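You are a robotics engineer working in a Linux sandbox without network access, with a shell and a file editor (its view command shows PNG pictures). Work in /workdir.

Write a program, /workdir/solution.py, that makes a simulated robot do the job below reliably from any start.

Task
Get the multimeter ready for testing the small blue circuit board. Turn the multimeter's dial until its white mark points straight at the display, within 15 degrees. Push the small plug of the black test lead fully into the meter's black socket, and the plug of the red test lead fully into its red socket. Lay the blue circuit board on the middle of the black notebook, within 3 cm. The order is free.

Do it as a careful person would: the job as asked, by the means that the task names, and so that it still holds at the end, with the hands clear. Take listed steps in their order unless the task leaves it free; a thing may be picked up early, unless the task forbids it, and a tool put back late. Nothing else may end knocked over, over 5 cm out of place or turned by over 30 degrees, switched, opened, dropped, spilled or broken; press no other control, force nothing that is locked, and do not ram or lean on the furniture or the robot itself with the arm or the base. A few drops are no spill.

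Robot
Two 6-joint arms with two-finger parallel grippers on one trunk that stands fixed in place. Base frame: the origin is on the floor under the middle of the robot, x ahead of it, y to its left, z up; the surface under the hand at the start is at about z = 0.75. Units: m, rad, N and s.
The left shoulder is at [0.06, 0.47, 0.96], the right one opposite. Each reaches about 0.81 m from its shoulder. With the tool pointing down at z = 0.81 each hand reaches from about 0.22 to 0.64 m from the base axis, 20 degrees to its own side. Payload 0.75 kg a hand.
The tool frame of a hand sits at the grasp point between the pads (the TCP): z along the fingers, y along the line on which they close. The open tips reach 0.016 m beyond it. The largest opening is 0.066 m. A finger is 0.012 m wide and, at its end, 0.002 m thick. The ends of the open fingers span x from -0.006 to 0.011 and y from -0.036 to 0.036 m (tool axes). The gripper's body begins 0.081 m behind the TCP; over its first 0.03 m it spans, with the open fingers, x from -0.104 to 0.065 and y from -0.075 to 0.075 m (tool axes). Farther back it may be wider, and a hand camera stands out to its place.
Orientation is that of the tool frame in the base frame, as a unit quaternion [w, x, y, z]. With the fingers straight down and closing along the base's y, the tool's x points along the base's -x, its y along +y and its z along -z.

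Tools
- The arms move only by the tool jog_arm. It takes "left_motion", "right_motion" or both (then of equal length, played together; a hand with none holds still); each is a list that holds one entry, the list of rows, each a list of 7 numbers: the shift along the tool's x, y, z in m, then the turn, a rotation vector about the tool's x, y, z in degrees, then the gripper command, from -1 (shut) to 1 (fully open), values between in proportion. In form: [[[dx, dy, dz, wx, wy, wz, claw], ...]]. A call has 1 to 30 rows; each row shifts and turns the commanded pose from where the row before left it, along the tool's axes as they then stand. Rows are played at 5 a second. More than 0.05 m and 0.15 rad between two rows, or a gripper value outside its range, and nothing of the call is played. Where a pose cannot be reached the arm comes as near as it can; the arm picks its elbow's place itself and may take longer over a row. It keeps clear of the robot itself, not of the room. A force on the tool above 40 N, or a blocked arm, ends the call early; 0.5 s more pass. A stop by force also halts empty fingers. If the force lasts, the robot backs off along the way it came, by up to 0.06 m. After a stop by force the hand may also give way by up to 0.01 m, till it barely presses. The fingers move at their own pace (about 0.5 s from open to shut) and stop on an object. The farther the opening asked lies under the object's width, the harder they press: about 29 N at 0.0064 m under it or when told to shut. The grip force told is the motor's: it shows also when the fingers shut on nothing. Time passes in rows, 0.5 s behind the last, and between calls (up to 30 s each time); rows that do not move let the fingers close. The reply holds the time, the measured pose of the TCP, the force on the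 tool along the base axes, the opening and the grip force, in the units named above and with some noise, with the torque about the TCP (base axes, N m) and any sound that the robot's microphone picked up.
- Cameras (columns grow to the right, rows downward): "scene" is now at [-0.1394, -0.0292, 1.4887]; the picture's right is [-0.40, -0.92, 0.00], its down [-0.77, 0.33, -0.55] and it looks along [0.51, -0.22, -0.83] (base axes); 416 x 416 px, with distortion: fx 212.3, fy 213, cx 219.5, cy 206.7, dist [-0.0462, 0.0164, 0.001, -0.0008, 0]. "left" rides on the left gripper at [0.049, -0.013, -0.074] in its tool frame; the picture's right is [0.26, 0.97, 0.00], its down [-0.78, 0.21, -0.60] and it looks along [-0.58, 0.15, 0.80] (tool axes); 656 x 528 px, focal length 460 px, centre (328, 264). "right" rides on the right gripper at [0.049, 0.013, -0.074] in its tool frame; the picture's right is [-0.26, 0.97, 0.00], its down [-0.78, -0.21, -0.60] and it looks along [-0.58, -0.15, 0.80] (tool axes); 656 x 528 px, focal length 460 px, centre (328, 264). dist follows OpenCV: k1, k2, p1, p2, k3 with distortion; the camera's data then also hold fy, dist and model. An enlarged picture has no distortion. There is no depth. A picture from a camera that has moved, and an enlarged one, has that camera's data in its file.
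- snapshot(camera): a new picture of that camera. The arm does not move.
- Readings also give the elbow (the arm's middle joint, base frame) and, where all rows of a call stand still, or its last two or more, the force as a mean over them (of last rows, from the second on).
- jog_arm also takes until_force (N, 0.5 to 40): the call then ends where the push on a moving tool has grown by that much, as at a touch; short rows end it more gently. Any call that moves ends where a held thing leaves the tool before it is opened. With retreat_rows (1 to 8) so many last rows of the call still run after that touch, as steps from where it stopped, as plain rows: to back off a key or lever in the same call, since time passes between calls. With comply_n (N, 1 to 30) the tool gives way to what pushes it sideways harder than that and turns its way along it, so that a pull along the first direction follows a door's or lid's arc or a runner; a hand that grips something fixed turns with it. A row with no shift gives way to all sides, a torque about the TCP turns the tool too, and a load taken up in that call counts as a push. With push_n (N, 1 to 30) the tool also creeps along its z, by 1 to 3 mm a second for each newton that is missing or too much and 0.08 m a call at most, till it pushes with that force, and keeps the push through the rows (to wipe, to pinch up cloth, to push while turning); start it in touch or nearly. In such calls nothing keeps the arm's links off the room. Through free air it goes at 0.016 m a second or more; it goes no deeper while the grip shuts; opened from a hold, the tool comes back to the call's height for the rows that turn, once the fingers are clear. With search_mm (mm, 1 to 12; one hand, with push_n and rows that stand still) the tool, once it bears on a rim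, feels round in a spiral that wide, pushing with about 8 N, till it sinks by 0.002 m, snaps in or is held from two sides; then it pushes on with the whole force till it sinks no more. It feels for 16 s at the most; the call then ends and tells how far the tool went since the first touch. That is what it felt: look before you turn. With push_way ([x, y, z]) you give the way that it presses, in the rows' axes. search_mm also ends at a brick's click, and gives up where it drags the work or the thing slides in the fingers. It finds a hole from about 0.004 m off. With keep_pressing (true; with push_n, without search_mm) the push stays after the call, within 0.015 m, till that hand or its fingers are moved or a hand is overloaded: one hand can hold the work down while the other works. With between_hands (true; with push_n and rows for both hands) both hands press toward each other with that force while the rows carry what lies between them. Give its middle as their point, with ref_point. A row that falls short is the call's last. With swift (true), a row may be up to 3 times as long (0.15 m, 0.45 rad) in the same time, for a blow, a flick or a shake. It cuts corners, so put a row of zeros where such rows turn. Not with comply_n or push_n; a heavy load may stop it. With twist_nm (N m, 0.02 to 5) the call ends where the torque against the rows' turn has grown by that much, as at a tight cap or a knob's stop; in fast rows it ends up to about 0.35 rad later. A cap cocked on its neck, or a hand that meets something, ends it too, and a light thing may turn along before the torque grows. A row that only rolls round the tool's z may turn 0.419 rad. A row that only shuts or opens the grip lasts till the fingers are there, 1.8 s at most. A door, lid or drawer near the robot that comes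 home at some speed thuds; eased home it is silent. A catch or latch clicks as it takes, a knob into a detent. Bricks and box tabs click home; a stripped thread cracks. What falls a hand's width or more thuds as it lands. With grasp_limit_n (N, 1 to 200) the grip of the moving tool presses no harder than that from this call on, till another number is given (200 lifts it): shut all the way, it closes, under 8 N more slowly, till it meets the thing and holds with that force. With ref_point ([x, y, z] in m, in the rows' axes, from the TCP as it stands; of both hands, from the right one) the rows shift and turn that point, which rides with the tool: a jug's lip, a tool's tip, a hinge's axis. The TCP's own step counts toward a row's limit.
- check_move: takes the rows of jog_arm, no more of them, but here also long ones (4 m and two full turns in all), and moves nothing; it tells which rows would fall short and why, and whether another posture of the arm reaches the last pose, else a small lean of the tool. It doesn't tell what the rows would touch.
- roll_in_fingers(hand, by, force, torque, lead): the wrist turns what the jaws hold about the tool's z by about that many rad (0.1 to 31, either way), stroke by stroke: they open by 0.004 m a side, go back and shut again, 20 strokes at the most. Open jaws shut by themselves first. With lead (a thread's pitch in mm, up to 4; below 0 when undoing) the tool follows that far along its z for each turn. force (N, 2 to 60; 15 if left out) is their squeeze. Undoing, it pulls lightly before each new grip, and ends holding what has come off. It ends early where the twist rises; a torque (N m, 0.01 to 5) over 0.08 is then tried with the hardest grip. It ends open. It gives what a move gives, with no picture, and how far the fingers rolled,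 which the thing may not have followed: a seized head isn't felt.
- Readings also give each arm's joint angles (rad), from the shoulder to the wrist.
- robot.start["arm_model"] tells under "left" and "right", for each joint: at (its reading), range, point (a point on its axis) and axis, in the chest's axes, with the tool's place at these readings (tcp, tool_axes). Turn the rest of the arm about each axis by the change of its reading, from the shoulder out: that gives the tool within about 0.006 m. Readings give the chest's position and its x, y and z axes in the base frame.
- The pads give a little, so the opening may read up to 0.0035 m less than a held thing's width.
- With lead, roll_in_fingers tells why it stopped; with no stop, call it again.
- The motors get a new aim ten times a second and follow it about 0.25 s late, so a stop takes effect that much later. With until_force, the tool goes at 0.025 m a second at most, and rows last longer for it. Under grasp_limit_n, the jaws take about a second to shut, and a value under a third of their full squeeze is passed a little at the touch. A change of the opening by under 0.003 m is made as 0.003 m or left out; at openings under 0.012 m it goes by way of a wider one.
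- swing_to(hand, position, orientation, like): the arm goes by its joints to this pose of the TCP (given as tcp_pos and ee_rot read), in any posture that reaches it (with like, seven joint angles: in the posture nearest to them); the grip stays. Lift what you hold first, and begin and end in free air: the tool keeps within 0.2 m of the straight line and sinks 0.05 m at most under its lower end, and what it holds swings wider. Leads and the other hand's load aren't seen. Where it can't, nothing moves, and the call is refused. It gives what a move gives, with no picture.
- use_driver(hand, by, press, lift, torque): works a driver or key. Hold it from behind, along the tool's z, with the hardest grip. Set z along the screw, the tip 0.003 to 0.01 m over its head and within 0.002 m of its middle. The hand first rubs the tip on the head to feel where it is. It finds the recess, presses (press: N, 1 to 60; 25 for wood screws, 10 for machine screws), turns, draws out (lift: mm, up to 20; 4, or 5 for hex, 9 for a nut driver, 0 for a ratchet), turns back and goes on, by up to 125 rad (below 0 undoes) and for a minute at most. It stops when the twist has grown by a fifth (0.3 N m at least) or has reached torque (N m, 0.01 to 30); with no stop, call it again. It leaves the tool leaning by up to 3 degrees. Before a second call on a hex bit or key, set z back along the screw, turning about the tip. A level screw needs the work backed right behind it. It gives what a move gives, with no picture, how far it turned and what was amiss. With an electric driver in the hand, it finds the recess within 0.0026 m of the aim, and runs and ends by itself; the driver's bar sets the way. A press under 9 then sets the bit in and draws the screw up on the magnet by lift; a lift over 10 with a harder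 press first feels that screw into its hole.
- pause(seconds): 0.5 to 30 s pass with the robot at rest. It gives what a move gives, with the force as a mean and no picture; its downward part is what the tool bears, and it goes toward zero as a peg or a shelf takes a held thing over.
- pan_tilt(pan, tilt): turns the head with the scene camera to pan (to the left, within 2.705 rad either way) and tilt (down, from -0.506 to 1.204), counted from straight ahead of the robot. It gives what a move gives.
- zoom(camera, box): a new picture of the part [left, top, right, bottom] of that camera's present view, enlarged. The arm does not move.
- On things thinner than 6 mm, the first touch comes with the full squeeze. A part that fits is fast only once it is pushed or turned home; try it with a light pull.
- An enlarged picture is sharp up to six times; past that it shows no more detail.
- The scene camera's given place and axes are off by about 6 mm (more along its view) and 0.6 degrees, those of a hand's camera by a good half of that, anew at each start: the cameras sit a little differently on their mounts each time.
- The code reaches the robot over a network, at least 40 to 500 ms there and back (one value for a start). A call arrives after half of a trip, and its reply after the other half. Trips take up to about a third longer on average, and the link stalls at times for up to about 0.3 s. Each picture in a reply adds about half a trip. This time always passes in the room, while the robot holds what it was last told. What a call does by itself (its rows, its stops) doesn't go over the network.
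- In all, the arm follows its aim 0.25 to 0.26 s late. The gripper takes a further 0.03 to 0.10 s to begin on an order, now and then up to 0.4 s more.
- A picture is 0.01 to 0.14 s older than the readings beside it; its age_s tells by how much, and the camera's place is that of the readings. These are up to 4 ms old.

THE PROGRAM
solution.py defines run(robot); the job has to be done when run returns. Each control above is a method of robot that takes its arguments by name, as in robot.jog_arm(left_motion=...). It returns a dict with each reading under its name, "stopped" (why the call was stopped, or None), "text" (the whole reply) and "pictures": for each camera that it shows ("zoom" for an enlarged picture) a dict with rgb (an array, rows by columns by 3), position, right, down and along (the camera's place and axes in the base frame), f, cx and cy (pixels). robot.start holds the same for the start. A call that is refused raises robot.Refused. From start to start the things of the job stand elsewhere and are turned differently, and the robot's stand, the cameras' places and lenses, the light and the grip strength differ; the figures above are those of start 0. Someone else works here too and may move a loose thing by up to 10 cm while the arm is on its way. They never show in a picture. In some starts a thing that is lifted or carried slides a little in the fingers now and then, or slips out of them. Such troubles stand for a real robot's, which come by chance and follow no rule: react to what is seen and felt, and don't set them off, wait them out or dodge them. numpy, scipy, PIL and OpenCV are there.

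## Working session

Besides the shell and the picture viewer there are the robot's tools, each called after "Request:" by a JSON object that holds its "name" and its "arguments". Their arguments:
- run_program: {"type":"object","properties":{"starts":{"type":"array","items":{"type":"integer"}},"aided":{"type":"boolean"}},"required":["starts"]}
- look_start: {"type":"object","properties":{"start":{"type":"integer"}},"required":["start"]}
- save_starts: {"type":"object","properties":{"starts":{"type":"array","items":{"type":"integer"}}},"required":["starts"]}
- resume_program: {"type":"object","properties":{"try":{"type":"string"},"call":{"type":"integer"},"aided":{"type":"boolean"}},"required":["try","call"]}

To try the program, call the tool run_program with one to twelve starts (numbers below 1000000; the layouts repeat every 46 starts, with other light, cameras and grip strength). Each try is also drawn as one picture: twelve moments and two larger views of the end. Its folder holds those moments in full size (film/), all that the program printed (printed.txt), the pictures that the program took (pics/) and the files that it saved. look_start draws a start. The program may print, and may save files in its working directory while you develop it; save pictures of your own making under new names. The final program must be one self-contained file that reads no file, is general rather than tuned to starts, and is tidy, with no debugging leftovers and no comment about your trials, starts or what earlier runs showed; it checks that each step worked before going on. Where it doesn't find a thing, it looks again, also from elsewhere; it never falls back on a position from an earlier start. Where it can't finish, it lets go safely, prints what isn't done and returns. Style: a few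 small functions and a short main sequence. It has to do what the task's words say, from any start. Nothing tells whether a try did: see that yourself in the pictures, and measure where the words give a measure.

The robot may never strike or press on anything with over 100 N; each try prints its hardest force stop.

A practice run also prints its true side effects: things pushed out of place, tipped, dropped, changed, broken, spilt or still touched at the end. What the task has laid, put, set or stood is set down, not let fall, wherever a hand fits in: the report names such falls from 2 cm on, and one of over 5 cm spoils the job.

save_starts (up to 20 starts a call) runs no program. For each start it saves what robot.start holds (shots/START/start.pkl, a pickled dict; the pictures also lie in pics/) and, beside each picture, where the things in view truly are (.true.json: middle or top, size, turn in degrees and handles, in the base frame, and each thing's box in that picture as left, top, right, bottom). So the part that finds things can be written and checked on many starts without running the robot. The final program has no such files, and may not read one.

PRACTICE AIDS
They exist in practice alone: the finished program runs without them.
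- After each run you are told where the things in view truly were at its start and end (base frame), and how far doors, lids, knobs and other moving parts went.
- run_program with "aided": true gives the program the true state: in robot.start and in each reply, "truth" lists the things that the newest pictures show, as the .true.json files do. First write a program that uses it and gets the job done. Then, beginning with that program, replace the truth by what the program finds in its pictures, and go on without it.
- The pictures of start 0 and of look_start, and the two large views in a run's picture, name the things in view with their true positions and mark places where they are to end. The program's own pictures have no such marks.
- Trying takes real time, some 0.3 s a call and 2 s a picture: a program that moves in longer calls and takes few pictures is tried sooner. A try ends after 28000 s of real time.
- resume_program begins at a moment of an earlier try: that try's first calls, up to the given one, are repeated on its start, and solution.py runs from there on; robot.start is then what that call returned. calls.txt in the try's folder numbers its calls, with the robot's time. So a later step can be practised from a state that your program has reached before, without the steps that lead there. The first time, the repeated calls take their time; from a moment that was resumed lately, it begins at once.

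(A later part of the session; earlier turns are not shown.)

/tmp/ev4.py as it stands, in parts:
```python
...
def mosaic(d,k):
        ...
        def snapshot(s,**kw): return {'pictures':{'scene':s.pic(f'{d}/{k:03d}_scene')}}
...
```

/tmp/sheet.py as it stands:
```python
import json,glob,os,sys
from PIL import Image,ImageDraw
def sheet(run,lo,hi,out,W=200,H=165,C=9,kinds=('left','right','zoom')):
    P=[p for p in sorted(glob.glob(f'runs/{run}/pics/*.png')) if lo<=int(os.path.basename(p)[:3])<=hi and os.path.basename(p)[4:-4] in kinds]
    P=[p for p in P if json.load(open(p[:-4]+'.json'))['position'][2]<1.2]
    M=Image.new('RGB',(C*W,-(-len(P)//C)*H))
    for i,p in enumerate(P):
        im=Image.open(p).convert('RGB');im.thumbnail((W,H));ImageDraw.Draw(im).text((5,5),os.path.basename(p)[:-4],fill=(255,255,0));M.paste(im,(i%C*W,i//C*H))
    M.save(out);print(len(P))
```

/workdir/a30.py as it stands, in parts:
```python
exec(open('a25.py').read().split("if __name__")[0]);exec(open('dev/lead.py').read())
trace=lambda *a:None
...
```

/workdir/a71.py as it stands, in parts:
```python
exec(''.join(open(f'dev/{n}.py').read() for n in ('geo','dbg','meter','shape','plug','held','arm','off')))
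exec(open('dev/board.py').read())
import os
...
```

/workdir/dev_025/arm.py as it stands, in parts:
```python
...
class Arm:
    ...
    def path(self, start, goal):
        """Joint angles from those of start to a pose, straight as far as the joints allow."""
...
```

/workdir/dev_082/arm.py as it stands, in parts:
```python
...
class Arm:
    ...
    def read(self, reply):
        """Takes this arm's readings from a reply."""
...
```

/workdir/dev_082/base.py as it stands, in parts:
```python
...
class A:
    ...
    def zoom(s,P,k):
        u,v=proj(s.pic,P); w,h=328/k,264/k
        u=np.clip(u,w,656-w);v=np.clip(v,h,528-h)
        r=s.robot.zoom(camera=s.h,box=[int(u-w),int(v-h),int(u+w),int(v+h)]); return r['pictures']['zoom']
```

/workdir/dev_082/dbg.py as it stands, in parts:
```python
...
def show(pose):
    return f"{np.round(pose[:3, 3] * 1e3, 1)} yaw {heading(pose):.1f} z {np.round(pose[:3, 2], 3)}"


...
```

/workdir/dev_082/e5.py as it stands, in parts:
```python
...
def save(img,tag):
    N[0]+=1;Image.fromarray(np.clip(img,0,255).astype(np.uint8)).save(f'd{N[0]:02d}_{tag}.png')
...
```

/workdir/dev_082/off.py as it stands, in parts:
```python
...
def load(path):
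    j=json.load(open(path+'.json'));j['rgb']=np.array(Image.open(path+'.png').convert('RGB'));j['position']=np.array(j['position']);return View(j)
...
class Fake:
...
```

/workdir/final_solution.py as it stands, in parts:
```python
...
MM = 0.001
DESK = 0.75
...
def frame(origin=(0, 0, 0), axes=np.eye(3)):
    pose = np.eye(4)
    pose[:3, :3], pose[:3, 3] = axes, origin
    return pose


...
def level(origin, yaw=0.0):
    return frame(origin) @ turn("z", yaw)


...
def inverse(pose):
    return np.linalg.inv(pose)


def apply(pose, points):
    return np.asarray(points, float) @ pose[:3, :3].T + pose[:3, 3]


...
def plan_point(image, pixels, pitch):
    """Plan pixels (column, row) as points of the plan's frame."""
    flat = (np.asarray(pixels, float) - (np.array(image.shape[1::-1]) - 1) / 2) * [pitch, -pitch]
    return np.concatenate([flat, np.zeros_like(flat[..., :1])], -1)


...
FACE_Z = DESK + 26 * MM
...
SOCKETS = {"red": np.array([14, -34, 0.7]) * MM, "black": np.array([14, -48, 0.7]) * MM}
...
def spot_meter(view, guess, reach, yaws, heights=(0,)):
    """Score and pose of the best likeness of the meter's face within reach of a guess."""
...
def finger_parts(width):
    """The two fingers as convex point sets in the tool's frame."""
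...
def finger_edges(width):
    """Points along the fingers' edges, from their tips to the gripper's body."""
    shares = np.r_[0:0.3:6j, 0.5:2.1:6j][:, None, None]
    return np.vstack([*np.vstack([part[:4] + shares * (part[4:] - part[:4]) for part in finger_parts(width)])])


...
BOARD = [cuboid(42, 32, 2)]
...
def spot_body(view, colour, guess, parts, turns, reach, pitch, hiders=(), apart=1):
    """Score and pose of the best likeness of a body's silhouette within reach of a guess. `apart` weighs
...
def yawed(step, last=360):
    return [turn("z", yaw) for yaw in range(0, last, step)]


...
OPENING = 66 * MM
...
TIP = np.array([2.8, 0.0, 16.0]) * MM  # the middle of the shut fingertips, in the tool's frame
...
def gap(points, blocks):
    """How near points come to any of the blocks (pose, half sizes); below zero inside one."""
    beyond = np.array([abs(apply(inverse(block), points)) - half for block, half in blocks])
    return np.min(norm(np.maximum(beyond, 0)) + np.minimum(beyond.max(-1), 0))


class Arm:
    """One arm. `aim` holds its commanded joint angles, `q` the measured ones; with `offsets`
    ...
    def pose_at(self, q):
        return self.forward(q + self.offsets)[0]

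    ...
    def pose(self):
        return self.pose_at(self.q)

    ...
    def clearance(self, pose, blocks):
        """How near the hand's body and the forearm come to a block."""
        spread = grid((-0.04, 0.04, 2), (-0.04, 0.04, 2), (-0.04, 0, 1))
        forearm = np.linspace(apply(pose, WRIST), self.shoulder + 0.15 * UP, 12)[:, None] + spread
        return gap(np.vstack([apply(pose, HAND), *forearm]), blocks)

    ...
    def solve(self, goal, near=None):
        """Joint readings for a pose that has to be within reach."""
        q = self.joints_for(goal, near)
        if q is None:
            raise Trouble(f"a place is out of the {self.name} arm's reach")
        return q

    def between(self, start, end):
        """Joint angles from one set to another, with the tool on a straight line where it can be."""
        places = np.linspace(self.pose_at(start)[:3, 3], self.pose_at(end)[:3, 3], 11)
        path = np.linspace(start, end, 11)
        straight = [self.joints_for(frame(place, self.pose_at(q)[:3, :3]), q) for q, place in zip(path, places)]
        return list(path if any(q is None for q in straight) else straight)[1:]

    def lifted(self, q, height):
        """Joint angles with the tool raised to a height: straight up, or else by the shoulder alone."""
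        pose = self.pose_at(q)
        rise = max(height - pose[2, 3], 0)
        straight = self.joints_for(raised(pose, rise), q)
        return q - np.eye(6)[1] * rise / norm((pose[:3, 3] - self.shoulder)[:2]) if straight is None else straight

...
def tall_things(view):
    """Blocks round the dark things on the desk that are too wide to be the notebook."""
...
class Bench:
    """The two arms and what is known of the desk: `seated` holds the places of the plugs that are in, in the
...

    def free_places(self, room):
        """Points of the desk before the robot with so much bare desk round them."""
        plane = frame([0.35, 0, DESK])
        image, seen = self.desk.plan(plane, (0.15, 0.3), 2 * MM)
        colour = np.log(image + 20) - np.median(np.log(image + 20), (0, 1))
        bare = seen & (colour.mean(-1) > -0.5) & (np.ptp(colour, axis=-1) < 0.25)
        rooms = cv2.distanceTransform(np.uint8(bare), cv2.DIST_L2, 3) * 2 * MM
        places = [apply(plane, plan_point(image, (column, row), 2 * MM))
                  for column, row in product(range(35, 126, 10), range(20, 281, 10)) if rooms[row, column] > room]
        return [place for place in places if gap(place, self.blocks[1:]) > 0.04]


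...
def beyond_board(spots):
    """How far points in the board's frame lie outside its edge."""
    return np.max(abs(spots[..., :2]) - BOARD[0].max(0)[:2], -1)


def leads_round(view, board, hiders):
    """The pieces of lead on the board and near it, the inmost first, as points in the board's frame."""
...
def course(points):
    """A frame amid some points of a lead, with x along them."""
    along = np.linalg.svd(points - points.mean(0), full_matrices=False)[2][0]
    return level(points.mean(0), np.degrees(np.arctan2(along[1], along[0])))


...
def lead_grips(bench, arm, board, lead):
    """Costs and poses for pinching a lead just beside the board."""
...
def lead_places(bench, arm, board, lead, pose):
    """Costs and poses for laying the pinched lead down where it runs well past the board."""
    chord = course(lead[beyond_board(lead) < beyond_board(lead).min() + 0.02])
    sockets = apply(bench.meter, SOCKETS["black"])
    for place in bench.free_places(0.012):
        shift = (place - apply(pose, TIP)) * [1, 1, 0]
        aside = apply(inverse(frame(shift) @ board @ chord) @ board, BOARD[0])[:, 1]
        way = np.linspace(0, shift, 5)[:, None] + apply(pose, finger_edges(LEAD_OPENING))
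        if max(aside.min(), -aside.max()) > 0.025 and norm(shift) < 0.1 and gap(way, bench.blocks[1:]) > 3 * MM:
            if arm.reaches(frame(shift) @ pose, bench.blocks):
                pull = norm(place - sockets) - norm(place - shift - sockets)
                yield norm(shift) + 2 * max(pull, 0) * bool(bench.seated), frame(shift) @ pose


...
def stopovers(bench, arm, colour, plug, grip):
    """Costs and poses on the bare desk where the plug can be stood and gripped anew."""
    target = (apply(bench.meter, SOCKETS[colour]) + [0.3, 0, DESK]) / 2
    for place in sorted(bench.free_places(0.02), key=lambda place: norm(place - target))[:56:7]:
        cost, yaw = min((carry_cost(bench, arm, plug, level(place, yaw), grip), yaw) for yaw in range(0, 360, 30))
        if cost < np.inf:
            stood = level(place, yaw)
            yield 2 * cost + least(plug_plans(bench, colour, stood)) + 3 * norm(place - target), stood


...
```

View /workdir/pics/m.png

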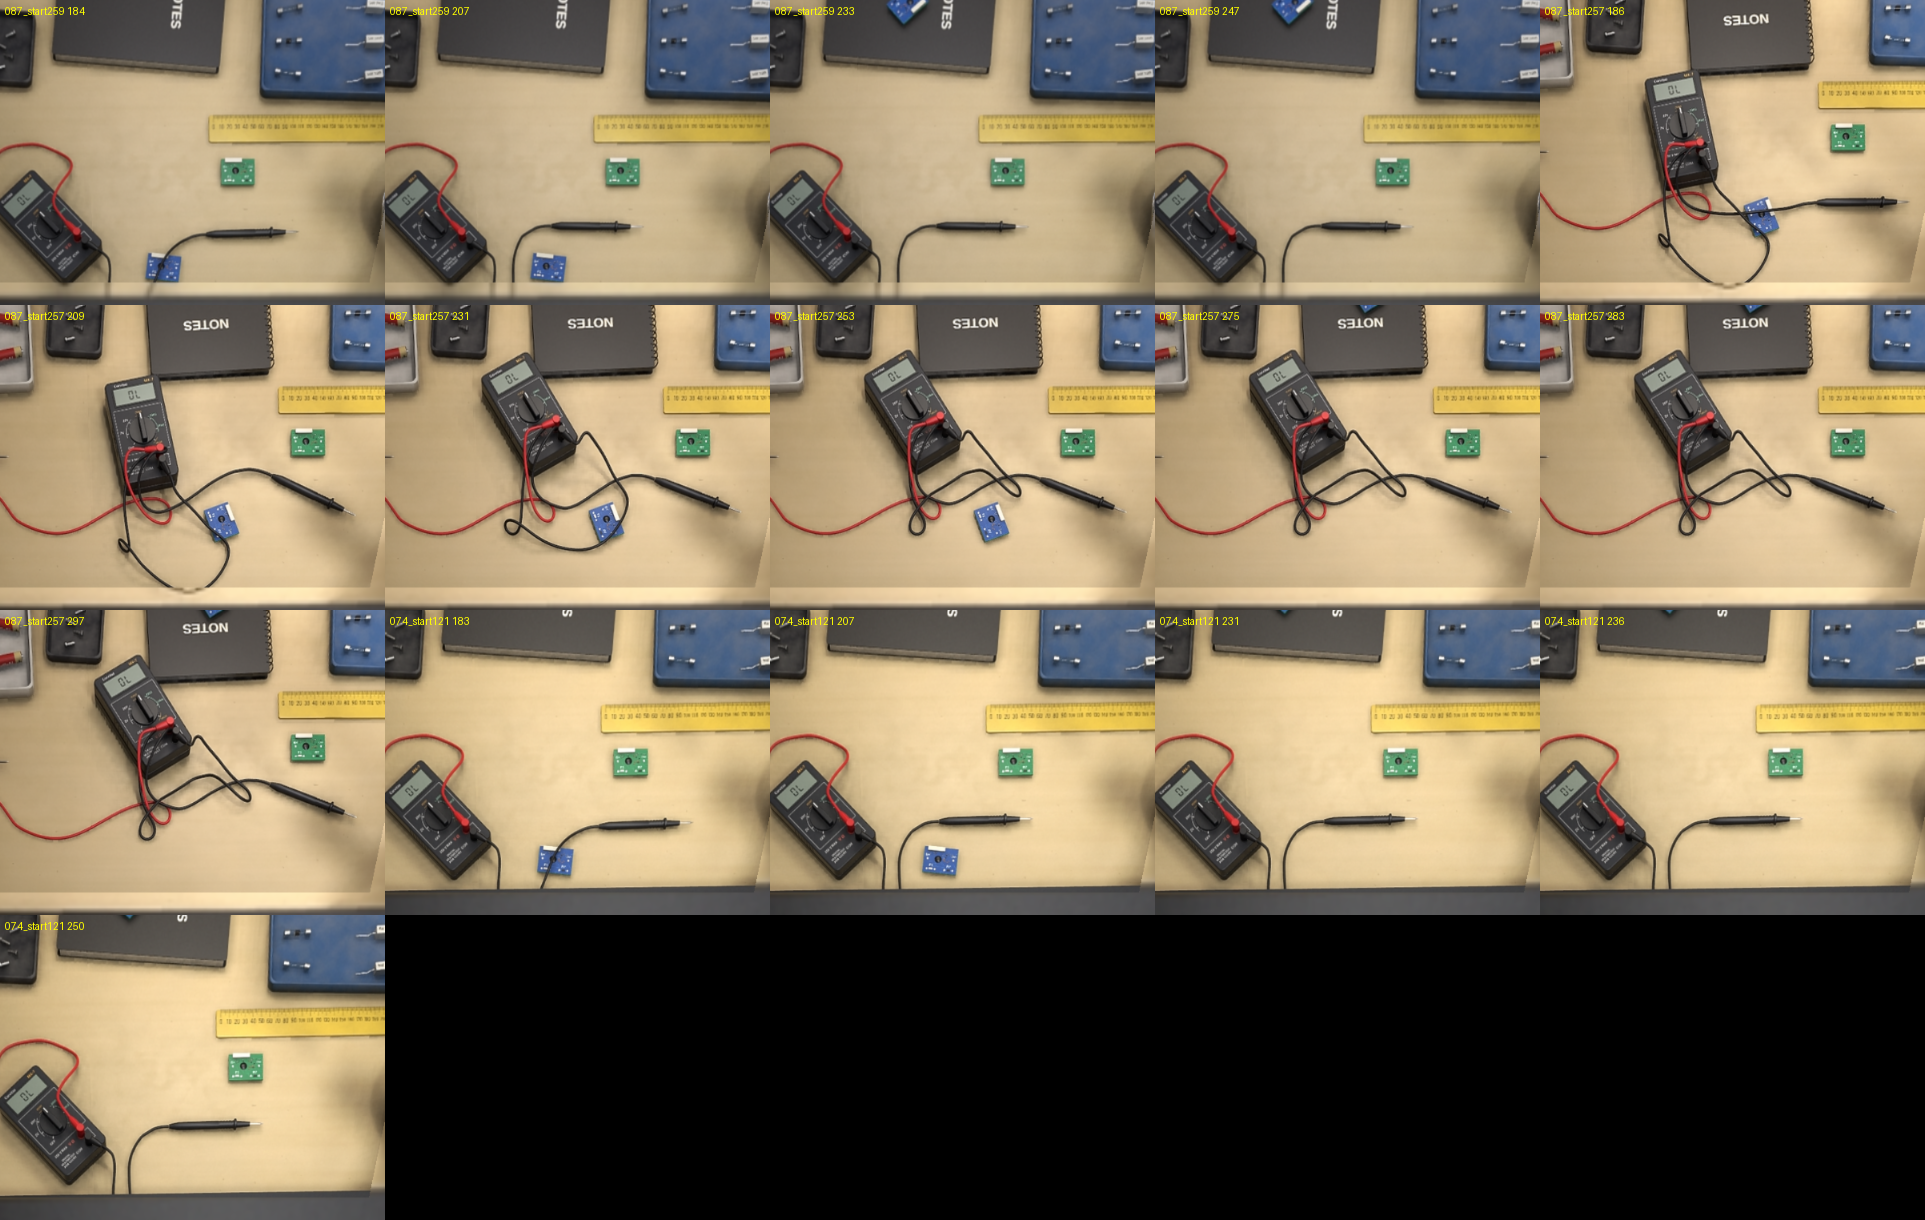

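```bash
cd /workdir && sed -n 178,215p runs/087_start257/calls.txt | tr '\n' ';'; ls runs/087_start257/pics | grep png | awk -F_ '$1>=205 && $1<=236' | tr '\n' ' '; ls runs/087_start257/film; python3 - <<'E'
exec(open('/tmp/sheet.py').read())
sheet('087_start257',186,256,'pics/m.png',500,402,3)
E
grep -n "def travel" -A32 dev/arm.py; grep -n "def glide" -A16 dev/arm.py;  grep -n "def release" -A14 dev/arm.py; grep -n "def reaches" -A14 dev/arm.py
```

```text
178 375.4 s zoom;179 375.9 s zoom;180 380.3 s jog_arm;181 380.5 s snapshot;182 383.1 s jog_arm;183 384.7 s jog_arm;184 386.9 s jog_arm;185 388.5 s jog_arm;186 390.3 s jog_arm;187 391.9 s jog_arm;188 393.9 s jog_arm;189 397.3 s jog_arm;190 399.1 s jog_arm;191 400.7 s jog_arm;192 402.6 s jog_arm;193 404.6 s jog_arm;194 406.4 s jog_arm;195 410.6 s jog_arm;196 411.9 s pan_tilt;197 412.2 s snapshot;198 412.7 s zoom;199 413.2 s zoom;200 413.8 s zoom;201 419.0 s jog_arm;202 419.2 s snapshot;203 426.6 s jog_arm;204 427.6 s jog_arm;205 429.2 s jog_arm;206 431.2 s jog_arm;207 433.0 s jog_arm;208 434.4 s jog_arm;209 436.4 s jog_arm;210 440.4 s jog_arm;211 442.2 s jog_arm;212 444.2 s jog_arm;213 446.0 s jog_arm;214 448.1 s jog_arm;215 449.9 s jog_arm;209_scene.png 210_zoom.png 211_zoom.png 212_zoom.png 214_right.png 231_scene.png 232_zoom.png 233_zoom.png 234_zoom.png 236_right.png 00_0s.png
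01_25s.png
02_50s.png
03_91s.png
04_115s.png
05_152s.png
06_199s.png
07_251s.png
08_313s.png
09_397s.png
10_483s.png
11_551s.png
3
202:    def travel(self, goal, blocks, pace=1.0):
203-        """Goes to a pose by the lowest way that keeps the hand and what it holds off the blocks."""
204-        end, below = self.solve(goal), np.vstack([finger_edges(self.width), TIP + [0, 0, 0.01]])
205-        for height in DESK + np.array([0.06, 0.09, 0.13, 0.2]):
206-            up, above = self.lifted(self.q, height), self.lifted(end, height)
207-            across = self.between(up, above)
208-            poses = [self.pose_at(q) for q in across[:-1]]
209-            if min(min(self.clearance(pose, blocks), gap(apply(pose, below), blocks)) for pose in poses) > 12 * MM:
210-                break
211-        trace("  travel", self.name, round(height, 2), show(goal))
212-        self.follow(self.between(self.q, up) + across + self.between(above, end), pace)
213-
214-    def rise(self, height):
215-        """Goes slowly up, by at least this much."""
216-        self.follow(self.between(self.q, self.lifted(self.q, self.pose[2, 3] + height + 8 * MM)), 0.4)
217-
218-    def turn_joints(self, change):
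219-        """A short exact move, in which each sticky joint's command leads it by its friction. The last
220-        rows roll the tool to and fro, as the motors take no notice of a very small step."""
221-        before, jacobian = self.q, self.forward(self.q)[1]
222-        lead = self.aim - self.q
223-        edge = self.sag + FRICTION * np.sign(change)
224-        start = self.q + np.where((abs(lead - edge) > FRICTION / 3) & (change != 0), edge, lead)
225-        aims = np.linspace(start, start + change, int(norm(jacobian[:3] @ change) / 0.008) + 2)
226-        self.move([*aims, aims[-1] + WIGGLE, aims[-1]])
227-        moved = (self.q - before) * np.sign(change) > 0.002
228-        self.sag += 0.5 * moved * np.clip(self.aim - self.q - edge, -0.005, 0.005)
229-        self.sag[3:] = (self.aim - self.q)[3:]
230-
231-    def glide(self, goal):
232-        self.turn_joints(self.solve(goal, self.q) - self.q)
233-        trace("   glide", np.round((apply(self.pose, TIP) - apply(goal, TIP)) * 1e3, 1), np.round((self.aim - self.q) * 1e3, 1))
234-
231:    def glide(self, goal):
232-        self.turn_joints(self.solve(goal, self.q) - self.q)
233-        trace("   glide", np.round((apply(self.pose, TIP) - apply(goal, TIP)) * 1e3, 1), np.round((self.aim - self.q) * 1e3, 1))
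234-
235-    def nudge(self, point, target):
236-        """Brings a point of the tool to a target near by, with the shoulder and the smooth wrist joints."""
237-        now = apply(self.pose, point)
238-        joints = np.eye(6)[[1, 3, 4] if abs(target[2] - now[2]) > 0.7 * MM else [3, 4]]
239-        rates = np.array([apply(self.pose_at(self.q + 0.001 * joint), point) - now for joint in joints]) / 0.001
240-        self.turn_joints(np.linalg.lstsq(rates.T, target - now, rcond=None)[0] @ joints)
241-        trace("   nudge", np.round((target - now) * 1e3, 1), np.round((apply(self.pose, point) - target) * 1e3, 1), np.round((self.aim - self.q) * 1e3, 1))
242-
243-    def settle(self, goal, tolerance=MM, point=TIP):
244-        """Goes to a pose near by, and corrects till a point of the tool is where it should be."""
245-        if norm(step_to(self.pose, goal) / [0.008, 0.008, 0.008, 0.04, 0.04, 0.04]) > 1:
246-            self.glide(goal)
247-        if norm(apply(self.pose, point) - apply(goal, point)) > 0.014:
272:    def release(self, width):
273-        """Opens to a width, draws the fingers up and clear, and opens them fully."""
274-        self.grip(width)
275-        with suppress(Trouble):
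276-            self.glide(backed(self.pose, 0.014))
277-        self.rise(0.016)
278-        self.grip(OPENING)
279-
280-    def look(self, point=None, zoom=1.0):
281-        """A picture from the hand's camera, whole or enlarged round a point."""
282-        if point is None:
283-            picture = self.hear(spy(self.robot.snapshot(camera=self.name)))["pictures"][self.name]
284-        else:
285-            half = self.lens.size / zoom / 2
286-            middle = self.lens.project(apply(inverse(self.pose), point) - self.mount)
121:    def reaches(self, pose, blocks, room=0.012):
122-        clear = self.slack(pose) > 0 and self.clearance(pose, blocks) > room
123-        return clear and self.joints_for(pose, margin=0.05) is not None
124-
125-    def clearance(self, pose, blocks):
126-        """How near the hand's body and the forearm come to a block."""
127-        spread = grid((-0.04, 0.04, 2), (-0.04, 0.04, 2), (-0.04, 0, 1))
128-        forearm = np.linspace(apply(pose, WRIST), self.shoulder + 0.15 * UP, 12)[:, None] + spread
129-        return gap(np.vstack([apply(pose, HAND), *forearm]), blocks)
130-
131-    def play(self, aims):
132-        """Sends joint angles as rows of steps, and tells whether all were played."""
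133-        rows = []
134-        for aim in aims:
135-            step = step_to(self.forward(self.aim)[0], self.forward(aim)[0])
```

View /workdir/pics/m.png

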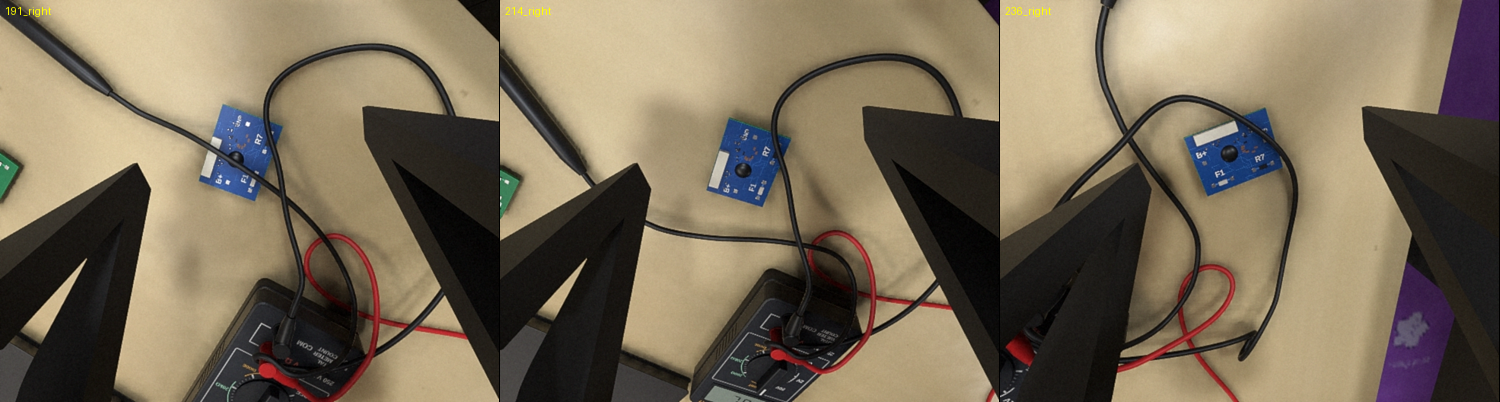

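```bash
cd /workdir && cat > solution.py <<'E'
def run(robot):
    r = robot.snapshot(camera="right")
    print(r["right_tcp_pos"], r["right_ee_rot"], r["right_width"], r["right_ft_force"])
E
```

```text
(no output)
```

Request:
{"name": "resume_program", "arguments": {"try": "087_start257", "call": 209, "aided": true}}

```text
start 257: the program crashed; ended at 437 s after 1 calls; force stops 0; side effects: lead black is still touched; picture: runs/088_start257/film.png
truly, at the start (base frame, m): range dial middle [0.418, -0.029, 0.78], turned to 45.0 degrees (shut 0.0, open 270.0); multimeter middle [0.422, -0.028, 0.763], turned -81.0 degrees; salvaged circuit board middle [0.32, -0.13, 0.754], turned -160.0 degrees; notebook middle [0.61, -0.116, 0.756], turned 93.0 degrees; test lead middle [0.341, 0.137, 0.752]; test probe middle [0.402, 0.19, 0.755], turned -90.0 degrees; test probe middle [0.342, -0.259, 0.755], turned -89.0 degrees; spare circuit board middle [0.42, -0.24, 0.754], turned -90.0 degrees; small battery middle [0.529, 0.138, 0.759], turned -78.0 degrees; ruler middle [0.476, -0.36, 0.751], turned -90.0 degrees; test lead middle [0.243, -0.083, 0.743]; case screw middle [0.552, 0.058, 0.756], turned 50.0 degrees; small battery middle [0.511, 0.196, 0.759], turned -87.0 degrees; glass fuse middle [0.542, -0.302, 0.757], turned -98.0 degrees; case screw middle [0.566, 0.047, 0.756], turned -50.0 degrees; screw tray middle [0.575, 0.05, 0.756], turned -94.0 degrees
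truly, at the end (base frame, m): range dial middle [0.445, -0.036, 0.78], turned to 135.0 degrees (shut 0.0, open 270.0); multimeter middle [0.448, -0.034, 0.763], turned -60.0 degrees; salvaged circuit board middle [0.32, -0.13, 0.754], turned -160.0 degrees; notebook middle [0.612, -0.116, 0.756], turned 92.0 degrees; test lead middle [0.353, -0.081, 0.768]; test probe middle [0.351, -0.247, 0.755], turned -112.0 degrees; test lead middle [0.352, 0.137, 0.756]; case screw middle [0.552, 0.058, 0.756], turned 50.0 degrees; case screw middle [0.566, 0.047, 0.756], turned -50.0 degrees; test probe middle [0.402, 0.19, 0.755], turned -90.0 degrees; ruler middle [0.476, -0.36, 0.751], turned -90.0 degrees; screw tray middle [0.575, 0.05, 0.756], turned -94.0 degrees; case screw middle [0.579, 0.056, 0.756], turned 5.0 degrees; case screw middle [0.593, 0.044, 0.756], turned -10.0 degrees; small battery middle [0.529, 0.138, 0.759], turned -78.0 degrees; small battery middle [0.511, 0.196, 0.759], turned -87.0 degrees
truly, parts that move: range dial turns from 0 (shut) to 270 (open) degrees: 45 at the start, 44.3 to 135 on the way, 135 at the end
Traceback (most recent call last):
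  File "solution.py", line 3, in run
    print(r["right_tcp_pos"], r["right_ee_rot"], r["right_width"], r["right_ft_force"])
          ~^^^^^^^^^^^^^^^^^
KeyError: 'right_tcp_pos'
```

Request:
{"name": "resume_program", "arguments": {"try": "087_start257", "call": 211, "aided": true}}

```text
start 257: the program crashed; ended at 443 s after 1 calls; force stops 0; side effects: lead black is still touched; picture: runs/089_start257/film.png
truly, at the start (base frame, m): range dial middle [0.418, -0.029, 0.78], turned to 45.0 degrees (shut 0.0, open 270.0); multimeter middle [0.422, -0.028, 0.763], turned -81.0 degrees; salvaged circuit board middle [0.32, -0.13, 0.754], turned -160.0 degrees; notebook middle [0.61, -0.116, 0.756], turned 93.0 degrees; test lead middle [0.341, 0.137, 0.752]; test probe middle [0.402, 0.19, 0.755], turned -90.0 degrees; test probe middle [0.342, -0.259, 0.755], turned -89.0 degrees; spare circuit board middle [0.42, -0.24, 0.754], turned -90.0 degrees; small battery middle [0.529, 0.138, 0.759], turned -78.0 degrees; ruler middle [0.476, -0.36, 0.751], turned -90.0 degrees; test lead middle [0.243, -0.083, 0.743]; case screw middle [0.552, 0.058, 0.756], turned 50.0 degrees; small battery middle [0.511, 0.196, 0.759], turned -87.0 degrees; glass fuse middle [0.542, -0.302, 0.757], turned -98.0 degrees; case screw middle [0.566, 0.047, 0.756], turned -50.0 degrees; screw tray middle [0.575, 0.05, 0.756], turned -94.0 degrees
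truly, at the end (base frame, m): range dial middle [0.445, -0.036, 0.78], turned to 135.0 degrees (shut 0.0, open 270.0); test lead plug middle [0.406, -0.076, 0.784], turned 45.0 degrees; multimeter middle [0.448, -0.034, 0.763], turned -60.0 degrees; test lead plug middle [0.42, -0.06, 0.784], turned -71.0 degrees; salvaged circuit board middle [0.32, -0.13, 0.754], turned -160.0 degrees; notebook middle [0.612, -0.116, 0.756], turned 92.0 degrees; test lead middle [0.37, -0.087, 0.765]; test probe middle [0.351, -0.247, 0.755], turned -112.0 degrees; spare circuit board middle [0.42, -0.24, 0.754], turned -90.0 degrees; case screw middle [0.552, 0.058, 0.756], turned 50.0 degrees; case screw middle [0.566, 0.047, 0.756], turned -50.0 degrees; glass fuse middle [0.542, -0.302, 0.757], turned -98.0 degrees; screw tray middle [0.575, 0.05, 0.756], turned -94.0 degrees; test lead middle [0.353, 0.137, 0.755]; case screw middle [0.579, 0.056, 0.756], turned 5.0 degrees; case screw middle [0.593, 0.044, 0.756], turned -10.0 degrees
truly, parts that move: range dial turns from 0 (shut) to 270 (open) degrees: 45 at the start, 45 to 135 on the way, 135 at the end
Traceback (most recent call last):
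  File "solution.py", line 3, in run
    print(r["right_tcp_pos"], r["right_ee_rot"], r["right_width"], r["right_ft_force"])
          ~^^^^^^^^^^^^^^^^^
KeyError: 'right_tcp_pos'
```

```bash
cd /workdir && cp final_solution.py solution.py && ls runs/088_start257/pics runs/089_start257/pics | tail -20
```

```text
runs/088_start257/pics:
248_right.json
248_right.png

runs/089_start257/pics:
251_right.json
251_right.png
```

```bash
cd /workdir && cat > solution.py <<'E'
def run(robot):
    r = robot.start
    print({k: v for k, v in r.items() if k.startswith("right") or k == "stopped"})
    robot.snapshot(camera="right")
    robot.zoom(camera="scene", box=[150, 130, 330, 280])
E
```

```text
(no output)
```

Request:
{"name": "resume_program", "arguments": {"try": "087_start257", "call": 203, "aided": true}}

```text
start 257: the program ran to its end; ended at 428 s after 2 calls; force stops 0; side effects: none; picture: runs/090_start257/film.png
truly, at the start (base frame, m): range dial middle [0.418, -0.029, 0.78], turned to 45.0 degrees (shut 0.0, open 270.0); multimeter middle [0.422, -0.028, 0.763], turned -81.0 degrees; salvaged circuit board middle [0.32, -0.13, 0.754], turned -160.0 degrees; notebook middle [0.61, -0.116, 0.756], turned 93.0 degrees; test lead middle [0.341, 0.137, 0.752]; test probe middle [0.402, 0.19, 0.755], turned -90.0 degrees; test probe middle [0.342, -0.259, 0.755], turned -89.0 degrees; spare circuit board middle [0.42, -0.24, 0.754], turned -90.0 degrees; small battery middle [0.529, 0.138, 0.759], turned -78.0 degrees; ruler middle [0.476, -0.36, 0.751], turned -90.0 degrees; test lead middle [0.243, -0.083, 0.743]; case screw middle [0.552, 0.058, 0.756], turned 50.0 degrees; small battery middle [0.511, 0.196, 0.759],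 turned -87.0 degrees; glass fuse middle [0.542, -0.302, 0.757], turned -98.0 degrees; case screw middle [0.566, 0.047, 0.756], turned -50.0 degrees; screw tray middle [0.575, 0.05, 0.756], turned -94.0 degrees
truly, at the end (base frame, m): range dial middle [0.445, -0.036, 0.78], turned to 135.0 degrees (shut 0.0, open 270.0); multimeter middle [0.448, -0.034, 0.763], turned -60.0 degrees; salvaged circuit board middle [0.32, -0.13, 0.754], turned -160.0 degrees; notebook middle [0.612, -0.116, 0.756], turned 92.0 degrees; test lead middle [0.353, -0.082, 0.766]; test probe middle [0.351, -0.247, 0.755], turned -112.0 degrees; test lead middle [0.352, 0.137, 0.756]; case screw middle [0.552, 0.058, 0.756], turned 50.0 degrees; case screw middle [0.566, 0.047, 0.756], turned -50.0 degrees; test probe middle [0.402, 0.19, 0.755], turned -90.0 degrees; ruler middle [0.476, -0.36, 0.751], turned -90.0 degrees; screw tray middle [0.575, 0.05, 0.756], turned -94.0 degrees; case screw middle [0.579, 0.056, 0.756], turned 5.0 degrees; case screw middle [0.593, 0.044, 0.756], turned -10.0 degrees; small battery middle [0.529, 0.138, 0.759], turned -78.0 degrees; blown fuse middle [0.582, -0.304, 0.757], turned -88.0 degrees
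truly, parts that move: range dial turns from 0 (shut) to 270 (open) degrees: 45 at the start, 44.3 to 135 on the way, 135 at the end
{'stopped': None, 'right_tcp_pos': [0.2879, -0.1083, 0.8019], 'right_ee_rot': [0.055, 0.704, 0.705, -0.068], 'right_ft_force': [1.5, 2.4, -0.8], 'right_mean force': [4.45, 6.54, -0.53], 'right_ft_torque': [-0.07, 0.14, -0.03], 'right_width': 0.0657, 'right_gripper_force': 0.1, 'right_joint angles': [1.042, 0.592, 0.0, 1.611, -0.08, 1.101, 2.653], 'right_elbow': [0.1689, -0.283, 1.1759], "right joints allow a turn about the tool's z of": [0.349, -5.585]}
```

```bash
cd /workdir && cp final_solution.py solution.py && python3 - <<'E'
import glob,json
from PIL import Image
P=sorted(glob.glob('runs/090_start257/pics/*.png'))+glob.glob('runs/088_start257/pics/*.png')
M=Image.new('RGB',(560*len(P),460))
for i,p in enumerate(P):
    im=Image.open(p).convert('RGB');im.thumbnail((560,460));M.paste(im,(560*i,0));print(p,json.load(open(p[:-4]+'.json'))['position'])
M.save('pics/m.png')
E
```

```text
runs/090_start257/pics/242_right.png [0.3018, -0.047, 0.8659]
runs/090_start257/pics/243_zoom.png [-0.1328, 0.0, 1.4894]
runs/088_start257/pics/248_right.png [0.3011, -0.0461, 0.851]
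```

View /workdir/pics/m.png

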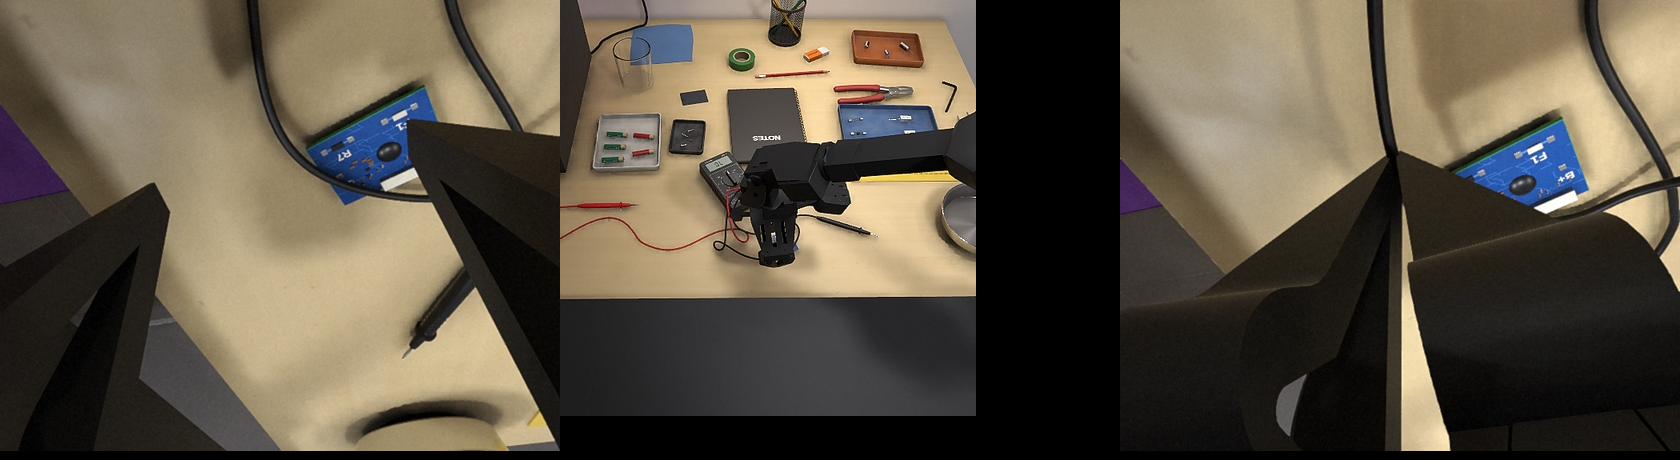

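```bash
cd /workdir && cat > /tmp/ev10.py <<'E'
exec(open('/tmp/ev4.py').read().split("if __name__")[0])
F=Fake(1);a=Arm(F,'right')
v=load('runs/087_start257/pics/214_right');w=load('runs/090_start257/pics/242_right')
t0,t1=[x.pose@inverse(a.lens.pose) for x in (v,w)]
print(show(t0));print(show(t1))
meter=level([0.418,-0.029,FACE_Z],-81)
B=[(meter @ frame([0, 4 * MM, -0.05]), np.array([0.034, 0.063, 0.066]))]
q0,q1=a.solve(t0),a.solve(t1)
print(np.round(q0,2),np.round(q1,2))
up,above=a.lifted(q0,DESK+0.06),a.lifted(q1,DESK+0.06)
for q in (a.between(q0,up)+a.between(up,above)+a.between(above,q1))[::3]:
    p=a.pose_at(q);print(np.round(p[:3,3],3),round(gap(apply(p,finger_edges(OPENING)),B),3),round(a.clearance(p,B),3))
E
python3 /tmp/ev10.py
```

```text
[ 290.7 -148.3  837.9] yaw -129.2 z [-0.074 -0.067 -0.995]
[ 288.6 -107.5  801.8] yaw 90.2 z [-0.017 -0.176 -0.984]
[0.94 0.4  1.79 0.02 1.04 0.04] [ 1.04  0.6   1.6  -0.08  1.1   2.65]
[ 0.291 -0.148  0.838] 0.112 0.116
[ 0.291 -0.148  0.838] 0.112 0.116
[ 0.291 -0.148  0.838] 0.112 0.116
[ 0.291 -0.148  0.838] 0.112 0.116
[ 0.29  -0.136  0.83 ] 0.086 0.103
[ 0.289 -0.124  0.821] 0.058 0.101
[ 0.289 -0.112  0.813] 0.046 0.086
[ 0.289 -0.107  0.808] 0.044 0.072
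[ 0.289 -0.107  0.806] 0.043 0.07
[ 0.289 -0.107  0.803] 0.042 0.068
```

```bash
cd /workdir && grep -H "PLAN shift" runs/06[5-9]_*/log.txt runs/07*/log.txt | sed -E 's/runs\///; s/\/log.txt:PLAN shift//; s/yaw[^[]*z \[[^]]*\]//g' | cut -c1-110; echo; for r in $(grep -l "PLAN shift" runs/07[1-9]*/log.txt); do echo $r $(grep -h "PLAN leads\|PLAN shift\|PLAN slide" $r | awk '{if ($2=="leads") printf "[%s %s] ",$4,$6; else printf "%s ",$2}'); done
```

```text
065_start119 right [ 292.4 -144.4  767.1]  [ 370.  -160.   767.1] 
074_start121 right [280.2 -75.  767.1]  [290.  -20.  767.1] 
077_start167 right [213.6 -28.8 767.1]  [290.   -0.  767.1] 

runs/074_start121/log.txt [0.003 -0.016] [0.002 -0.016] shift [0.022 0.018]
runs/077_start167/log.txt [0.003 -0.016] [0.002 -0.016] shift [0.028 0.0205] [0.023 0.008]
```

```bash
cd /workdir && cat > /tmp/ev11.py <<'E'
exec(open('/tmp/ev4.py').read().split("if __name__")[0])
F=Fake(1);b=Bench(F)
def case(run,k):
    d=f'runs/{run}/pics'
    b.desk=mosaic(d,k);b.tall=tall_things(b.desk)
    b.meter=spot_meter(b.desk,frame([0.4,0,FACE_Z]),0.26,range(0,360,5))[1]
    b.seated={c:level(SOCKETS[c],a) for c,a in (('red',90),('black',-90))}
    arm=b.arms[1]
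    p=[p for p in sorted(glob.glob(d+'/*_right.png')) if int(os.path.basename(p)[:3])>k][0]
    v=load(p[:-4]);t=v.pose@inverse(arm.lens.pose);fing=[apply(t,x) for x in finger_parts(OPENING)]
    g=spot_body(b.desk,'blue',frame([0.42,0,DESK]),BOARD,yawed(10,180),(0.3,0.48),1.5*MM,(),2)[1]
    s,board=spot_body(v,'blue',g,BOARD,yawed(4,180),0.03,0.7*MM,fing,2)
    lead=leads_round(v,board,fing)[0]
    print(run,k,round(s,2),show(board))
    chord = course(lead[beyond_board(lead) < beyond_board(lead).min() + 0.02])
    print(' chord',show(board@chord),np.round(apply(inverse(chord),BOARD[0])[:,1][[0,1,2,3,4,5,6,7]]*1e3))
    for c,pose in sorted(lead_grips(b,arm,board,lead),key=lambda g:g[0])[:1]:
        print(' grip',round(c,2),np.round(apply(pose,TIP)*1e3))
        for c,pl in sorted(lead_places(b,arm,board,lead,pose),key=lambda g:g[0])[:3]: print('   ',round(c,3),np.round((pl-pose)[:2,3]*1e3))
if __name__=='__main__':
    case('087_start259',184);case('074_start121',183);case('087_start257',186);case('087_start257',209);case('087_start257',231)
E
python3 /tmp/ev11.py
```

```text
087_start259 184 0.75 [236.3 -35.8 750. ] yaw 80.0 z [0. 0. 1.]
 chord [252.4 -42.7 750. ] yaw -40.3 z [0. 0. 1.] [-15. -15.  21.  21. -31. -31.   5.   5.]
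 grip 1.3 [267. -61. 752.]
    0.059 [43. 41.]
    0.065 [23. 61.]
    0.075 [43. 61.]
074_start121 183 0.75 [238.3 -38.5 750. ] yaw 84.0 z [0. 0. 1.]
 chord [238.9 -35.9 750. ] yaw -30.1 z [0. 0. 1.] [-15. -15.  23.  23. -28. -28.  10.  10.]
 grip 1.05 [270. -67. 751.]
    0.051 [20. 47.]
    0.062 [40. 47.]
    0.066 [60. 27.]
087_start257 186 0.75 [ 318.9 -130.2  750. ] yaw -164.0 z [0. 0. 1.]
 chord [ 323.7 -135.   750. ] yaw 99.2 z [0. 0. 1.] [-15. -15.  27.  27. -19. -19.  23.  23.]
 grip 0.8 [ 327. -159.  751.]
    0.047 [43. 19.]
    0.058 [43. 39.]
    0.066 [63. 19.]
087_start257 209 0.78 [ 321.  -130.9  750. ] yaw -164.0 z [0. 0. 1.]
 chord [ 316.1 -108.2  750. ] yaw 50.1 z [0. 0. 1.] [-17. -17.   7.   7. -43. -43. -20. -20.]
 grip 1.0 [350. -89. 751.]
    0.179 [ 80. -11.]
    0.209 [ 60. -51.]
    0.209 [ 80. -31.]
087_start257 231 0.76 [ 316.7 -127.5  750. ] yaw -164.0 z [0. 0. 1.]
 chord [ 291.8 -123.1  750. ] yaw -54.0 z [0. 0. 1.] [43. 43.  3.  3. 32. 32. -8. -8.]
 grip 0.93 [ 284. -104.  751.]
    0.142 [-14. -56.]
    0.163 [  6. -76.]
    0.189 [-14. -76.]
```

```bash
cd /workdir && cp final_solution.py solution_084.py && cat > /tmp/e3.py <<'E'
import sys; sys.path.insert(0,'/workdir'); from ed import *
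sub('dev/bench.py','''    def free_places(self, room):
        """Points of the desk before the robot with so much bare desk round them."""''','''    def free_places(self, room, spacing):
        """Points of the desk before the robot, so far apart, with so much bare desk round them."""''')
sub('dev/bench.py','''        places = [apply(plane, plan_point(image, (column, row), 2 * MM))
                  for column, row in product(range(35, 126, 10), range(20, 281, 10)) if rooms[row, column] > room]''','''        step = round(spacing / (2 * MM))
        places = [apply(plane, plan_point(image, (column, row), 2 * MM))
                  for column, row in product(range(35, 126, step), range(20, 281, step)) if rooms[row, column] > room]''')
sub('dev/lead.py','bench.free_places(0.02)','bench.free_places(0.02, 0.02)')
sub('dev/board.py','bench.free_places(0.012)','bench.free_places(0.012, 0.008)')
sub('dev/board.py','max(aside.min(), -aside.max()) > 0.025','max(aside.min(), -aside.max()) > 0.016')
sub('dev/board.py','''"""Costs and poses for laying the pinched lead down where it runs well past the board."""''','''"""Costs and poses for laying the pinched lead down where it runs past the board: the nearer the
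    better, as its probe or the multimeter may be drawn along."""''')
E
python3 /tmp/e3.py && time python3 /tmp/ev11.py && ./mk.sh xlib.py main.py
```

```text
087_start259 184 0.75 [236.3 -35.8 750. ] yaw 80.0 z [0. 0. 1.]
 chord [252.4 -42.7 750. ] yaw -40.3 z [0. 0. 1.] [-15. -15.  21.  21. -31. -31.   5.   5.]
 grip 1.3 [267. -61. 752.]
    0.038 [19. 33.]
    0.043 [11. 41.]
    0.043 [27. 33.]
074_start121 183 0.75 [238.3 -38.5 750. ] yaw 84.0 z [0. 0. 1.]
 chord [238.9 -35.9 750. ] yaw -30.1 z [0. 0. 1.] [-15. -15.  23.  23. -28. -28.  10.  10.]
 grip 1.05 [270. -67. 751.]
    0.042 [16. 39.]
    0.044 [32. 31.]
    0.046 [24. 39.]
087_start257 186 0.75 [ 318.9 -130.2  750. ] yaw -164.0 z [0. 0. 1.]
 chord [ 323.7 -135.   750. ] yaw 99.2 z [0. 0. 1.] [-15. -15.  27.  27. -19. -19.  23.  23.]
 grip 0.8 [ 327. -159.  751.]
    0.039 [39.  3.]
    0.04 [39. 11.]
    0.041 [31. 27.]
087_start257 209 0.78 [ 321.  -130.9  750. ] yaw -164.0 z [0. 0. 1.]
 chord [ 316.1 -108.2  750. ] yaw 50.1 z [0. 0. 1.] [-17. -17.   7.   7. -43. -43. -20. -20.]
 grip 1.0 [350. -89. 751.]
    0.149 [ 56. -27.]
    0.152 [ 64. -19.]
    0.159 [ 72. -11.]
087_start257 231 0.76 [ 316.7 -127.5  750. ] yaw -164.0 z [0. 0. 1.]
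 chord [ 291.8 -123.1  750. ] yaw -54.0 z [0. 0. 1.] [43. 43.  3.  3. 32. 32. -8. -8.]
 grip 0.93 [ 284. -104.  751.]
    0.082 [-14. -28.]
    0.098 [-14. -36.]
    0.101 [ -6. -44.]
real	0m7.972s
user	0m8.416s
sys	0m0.401s
```

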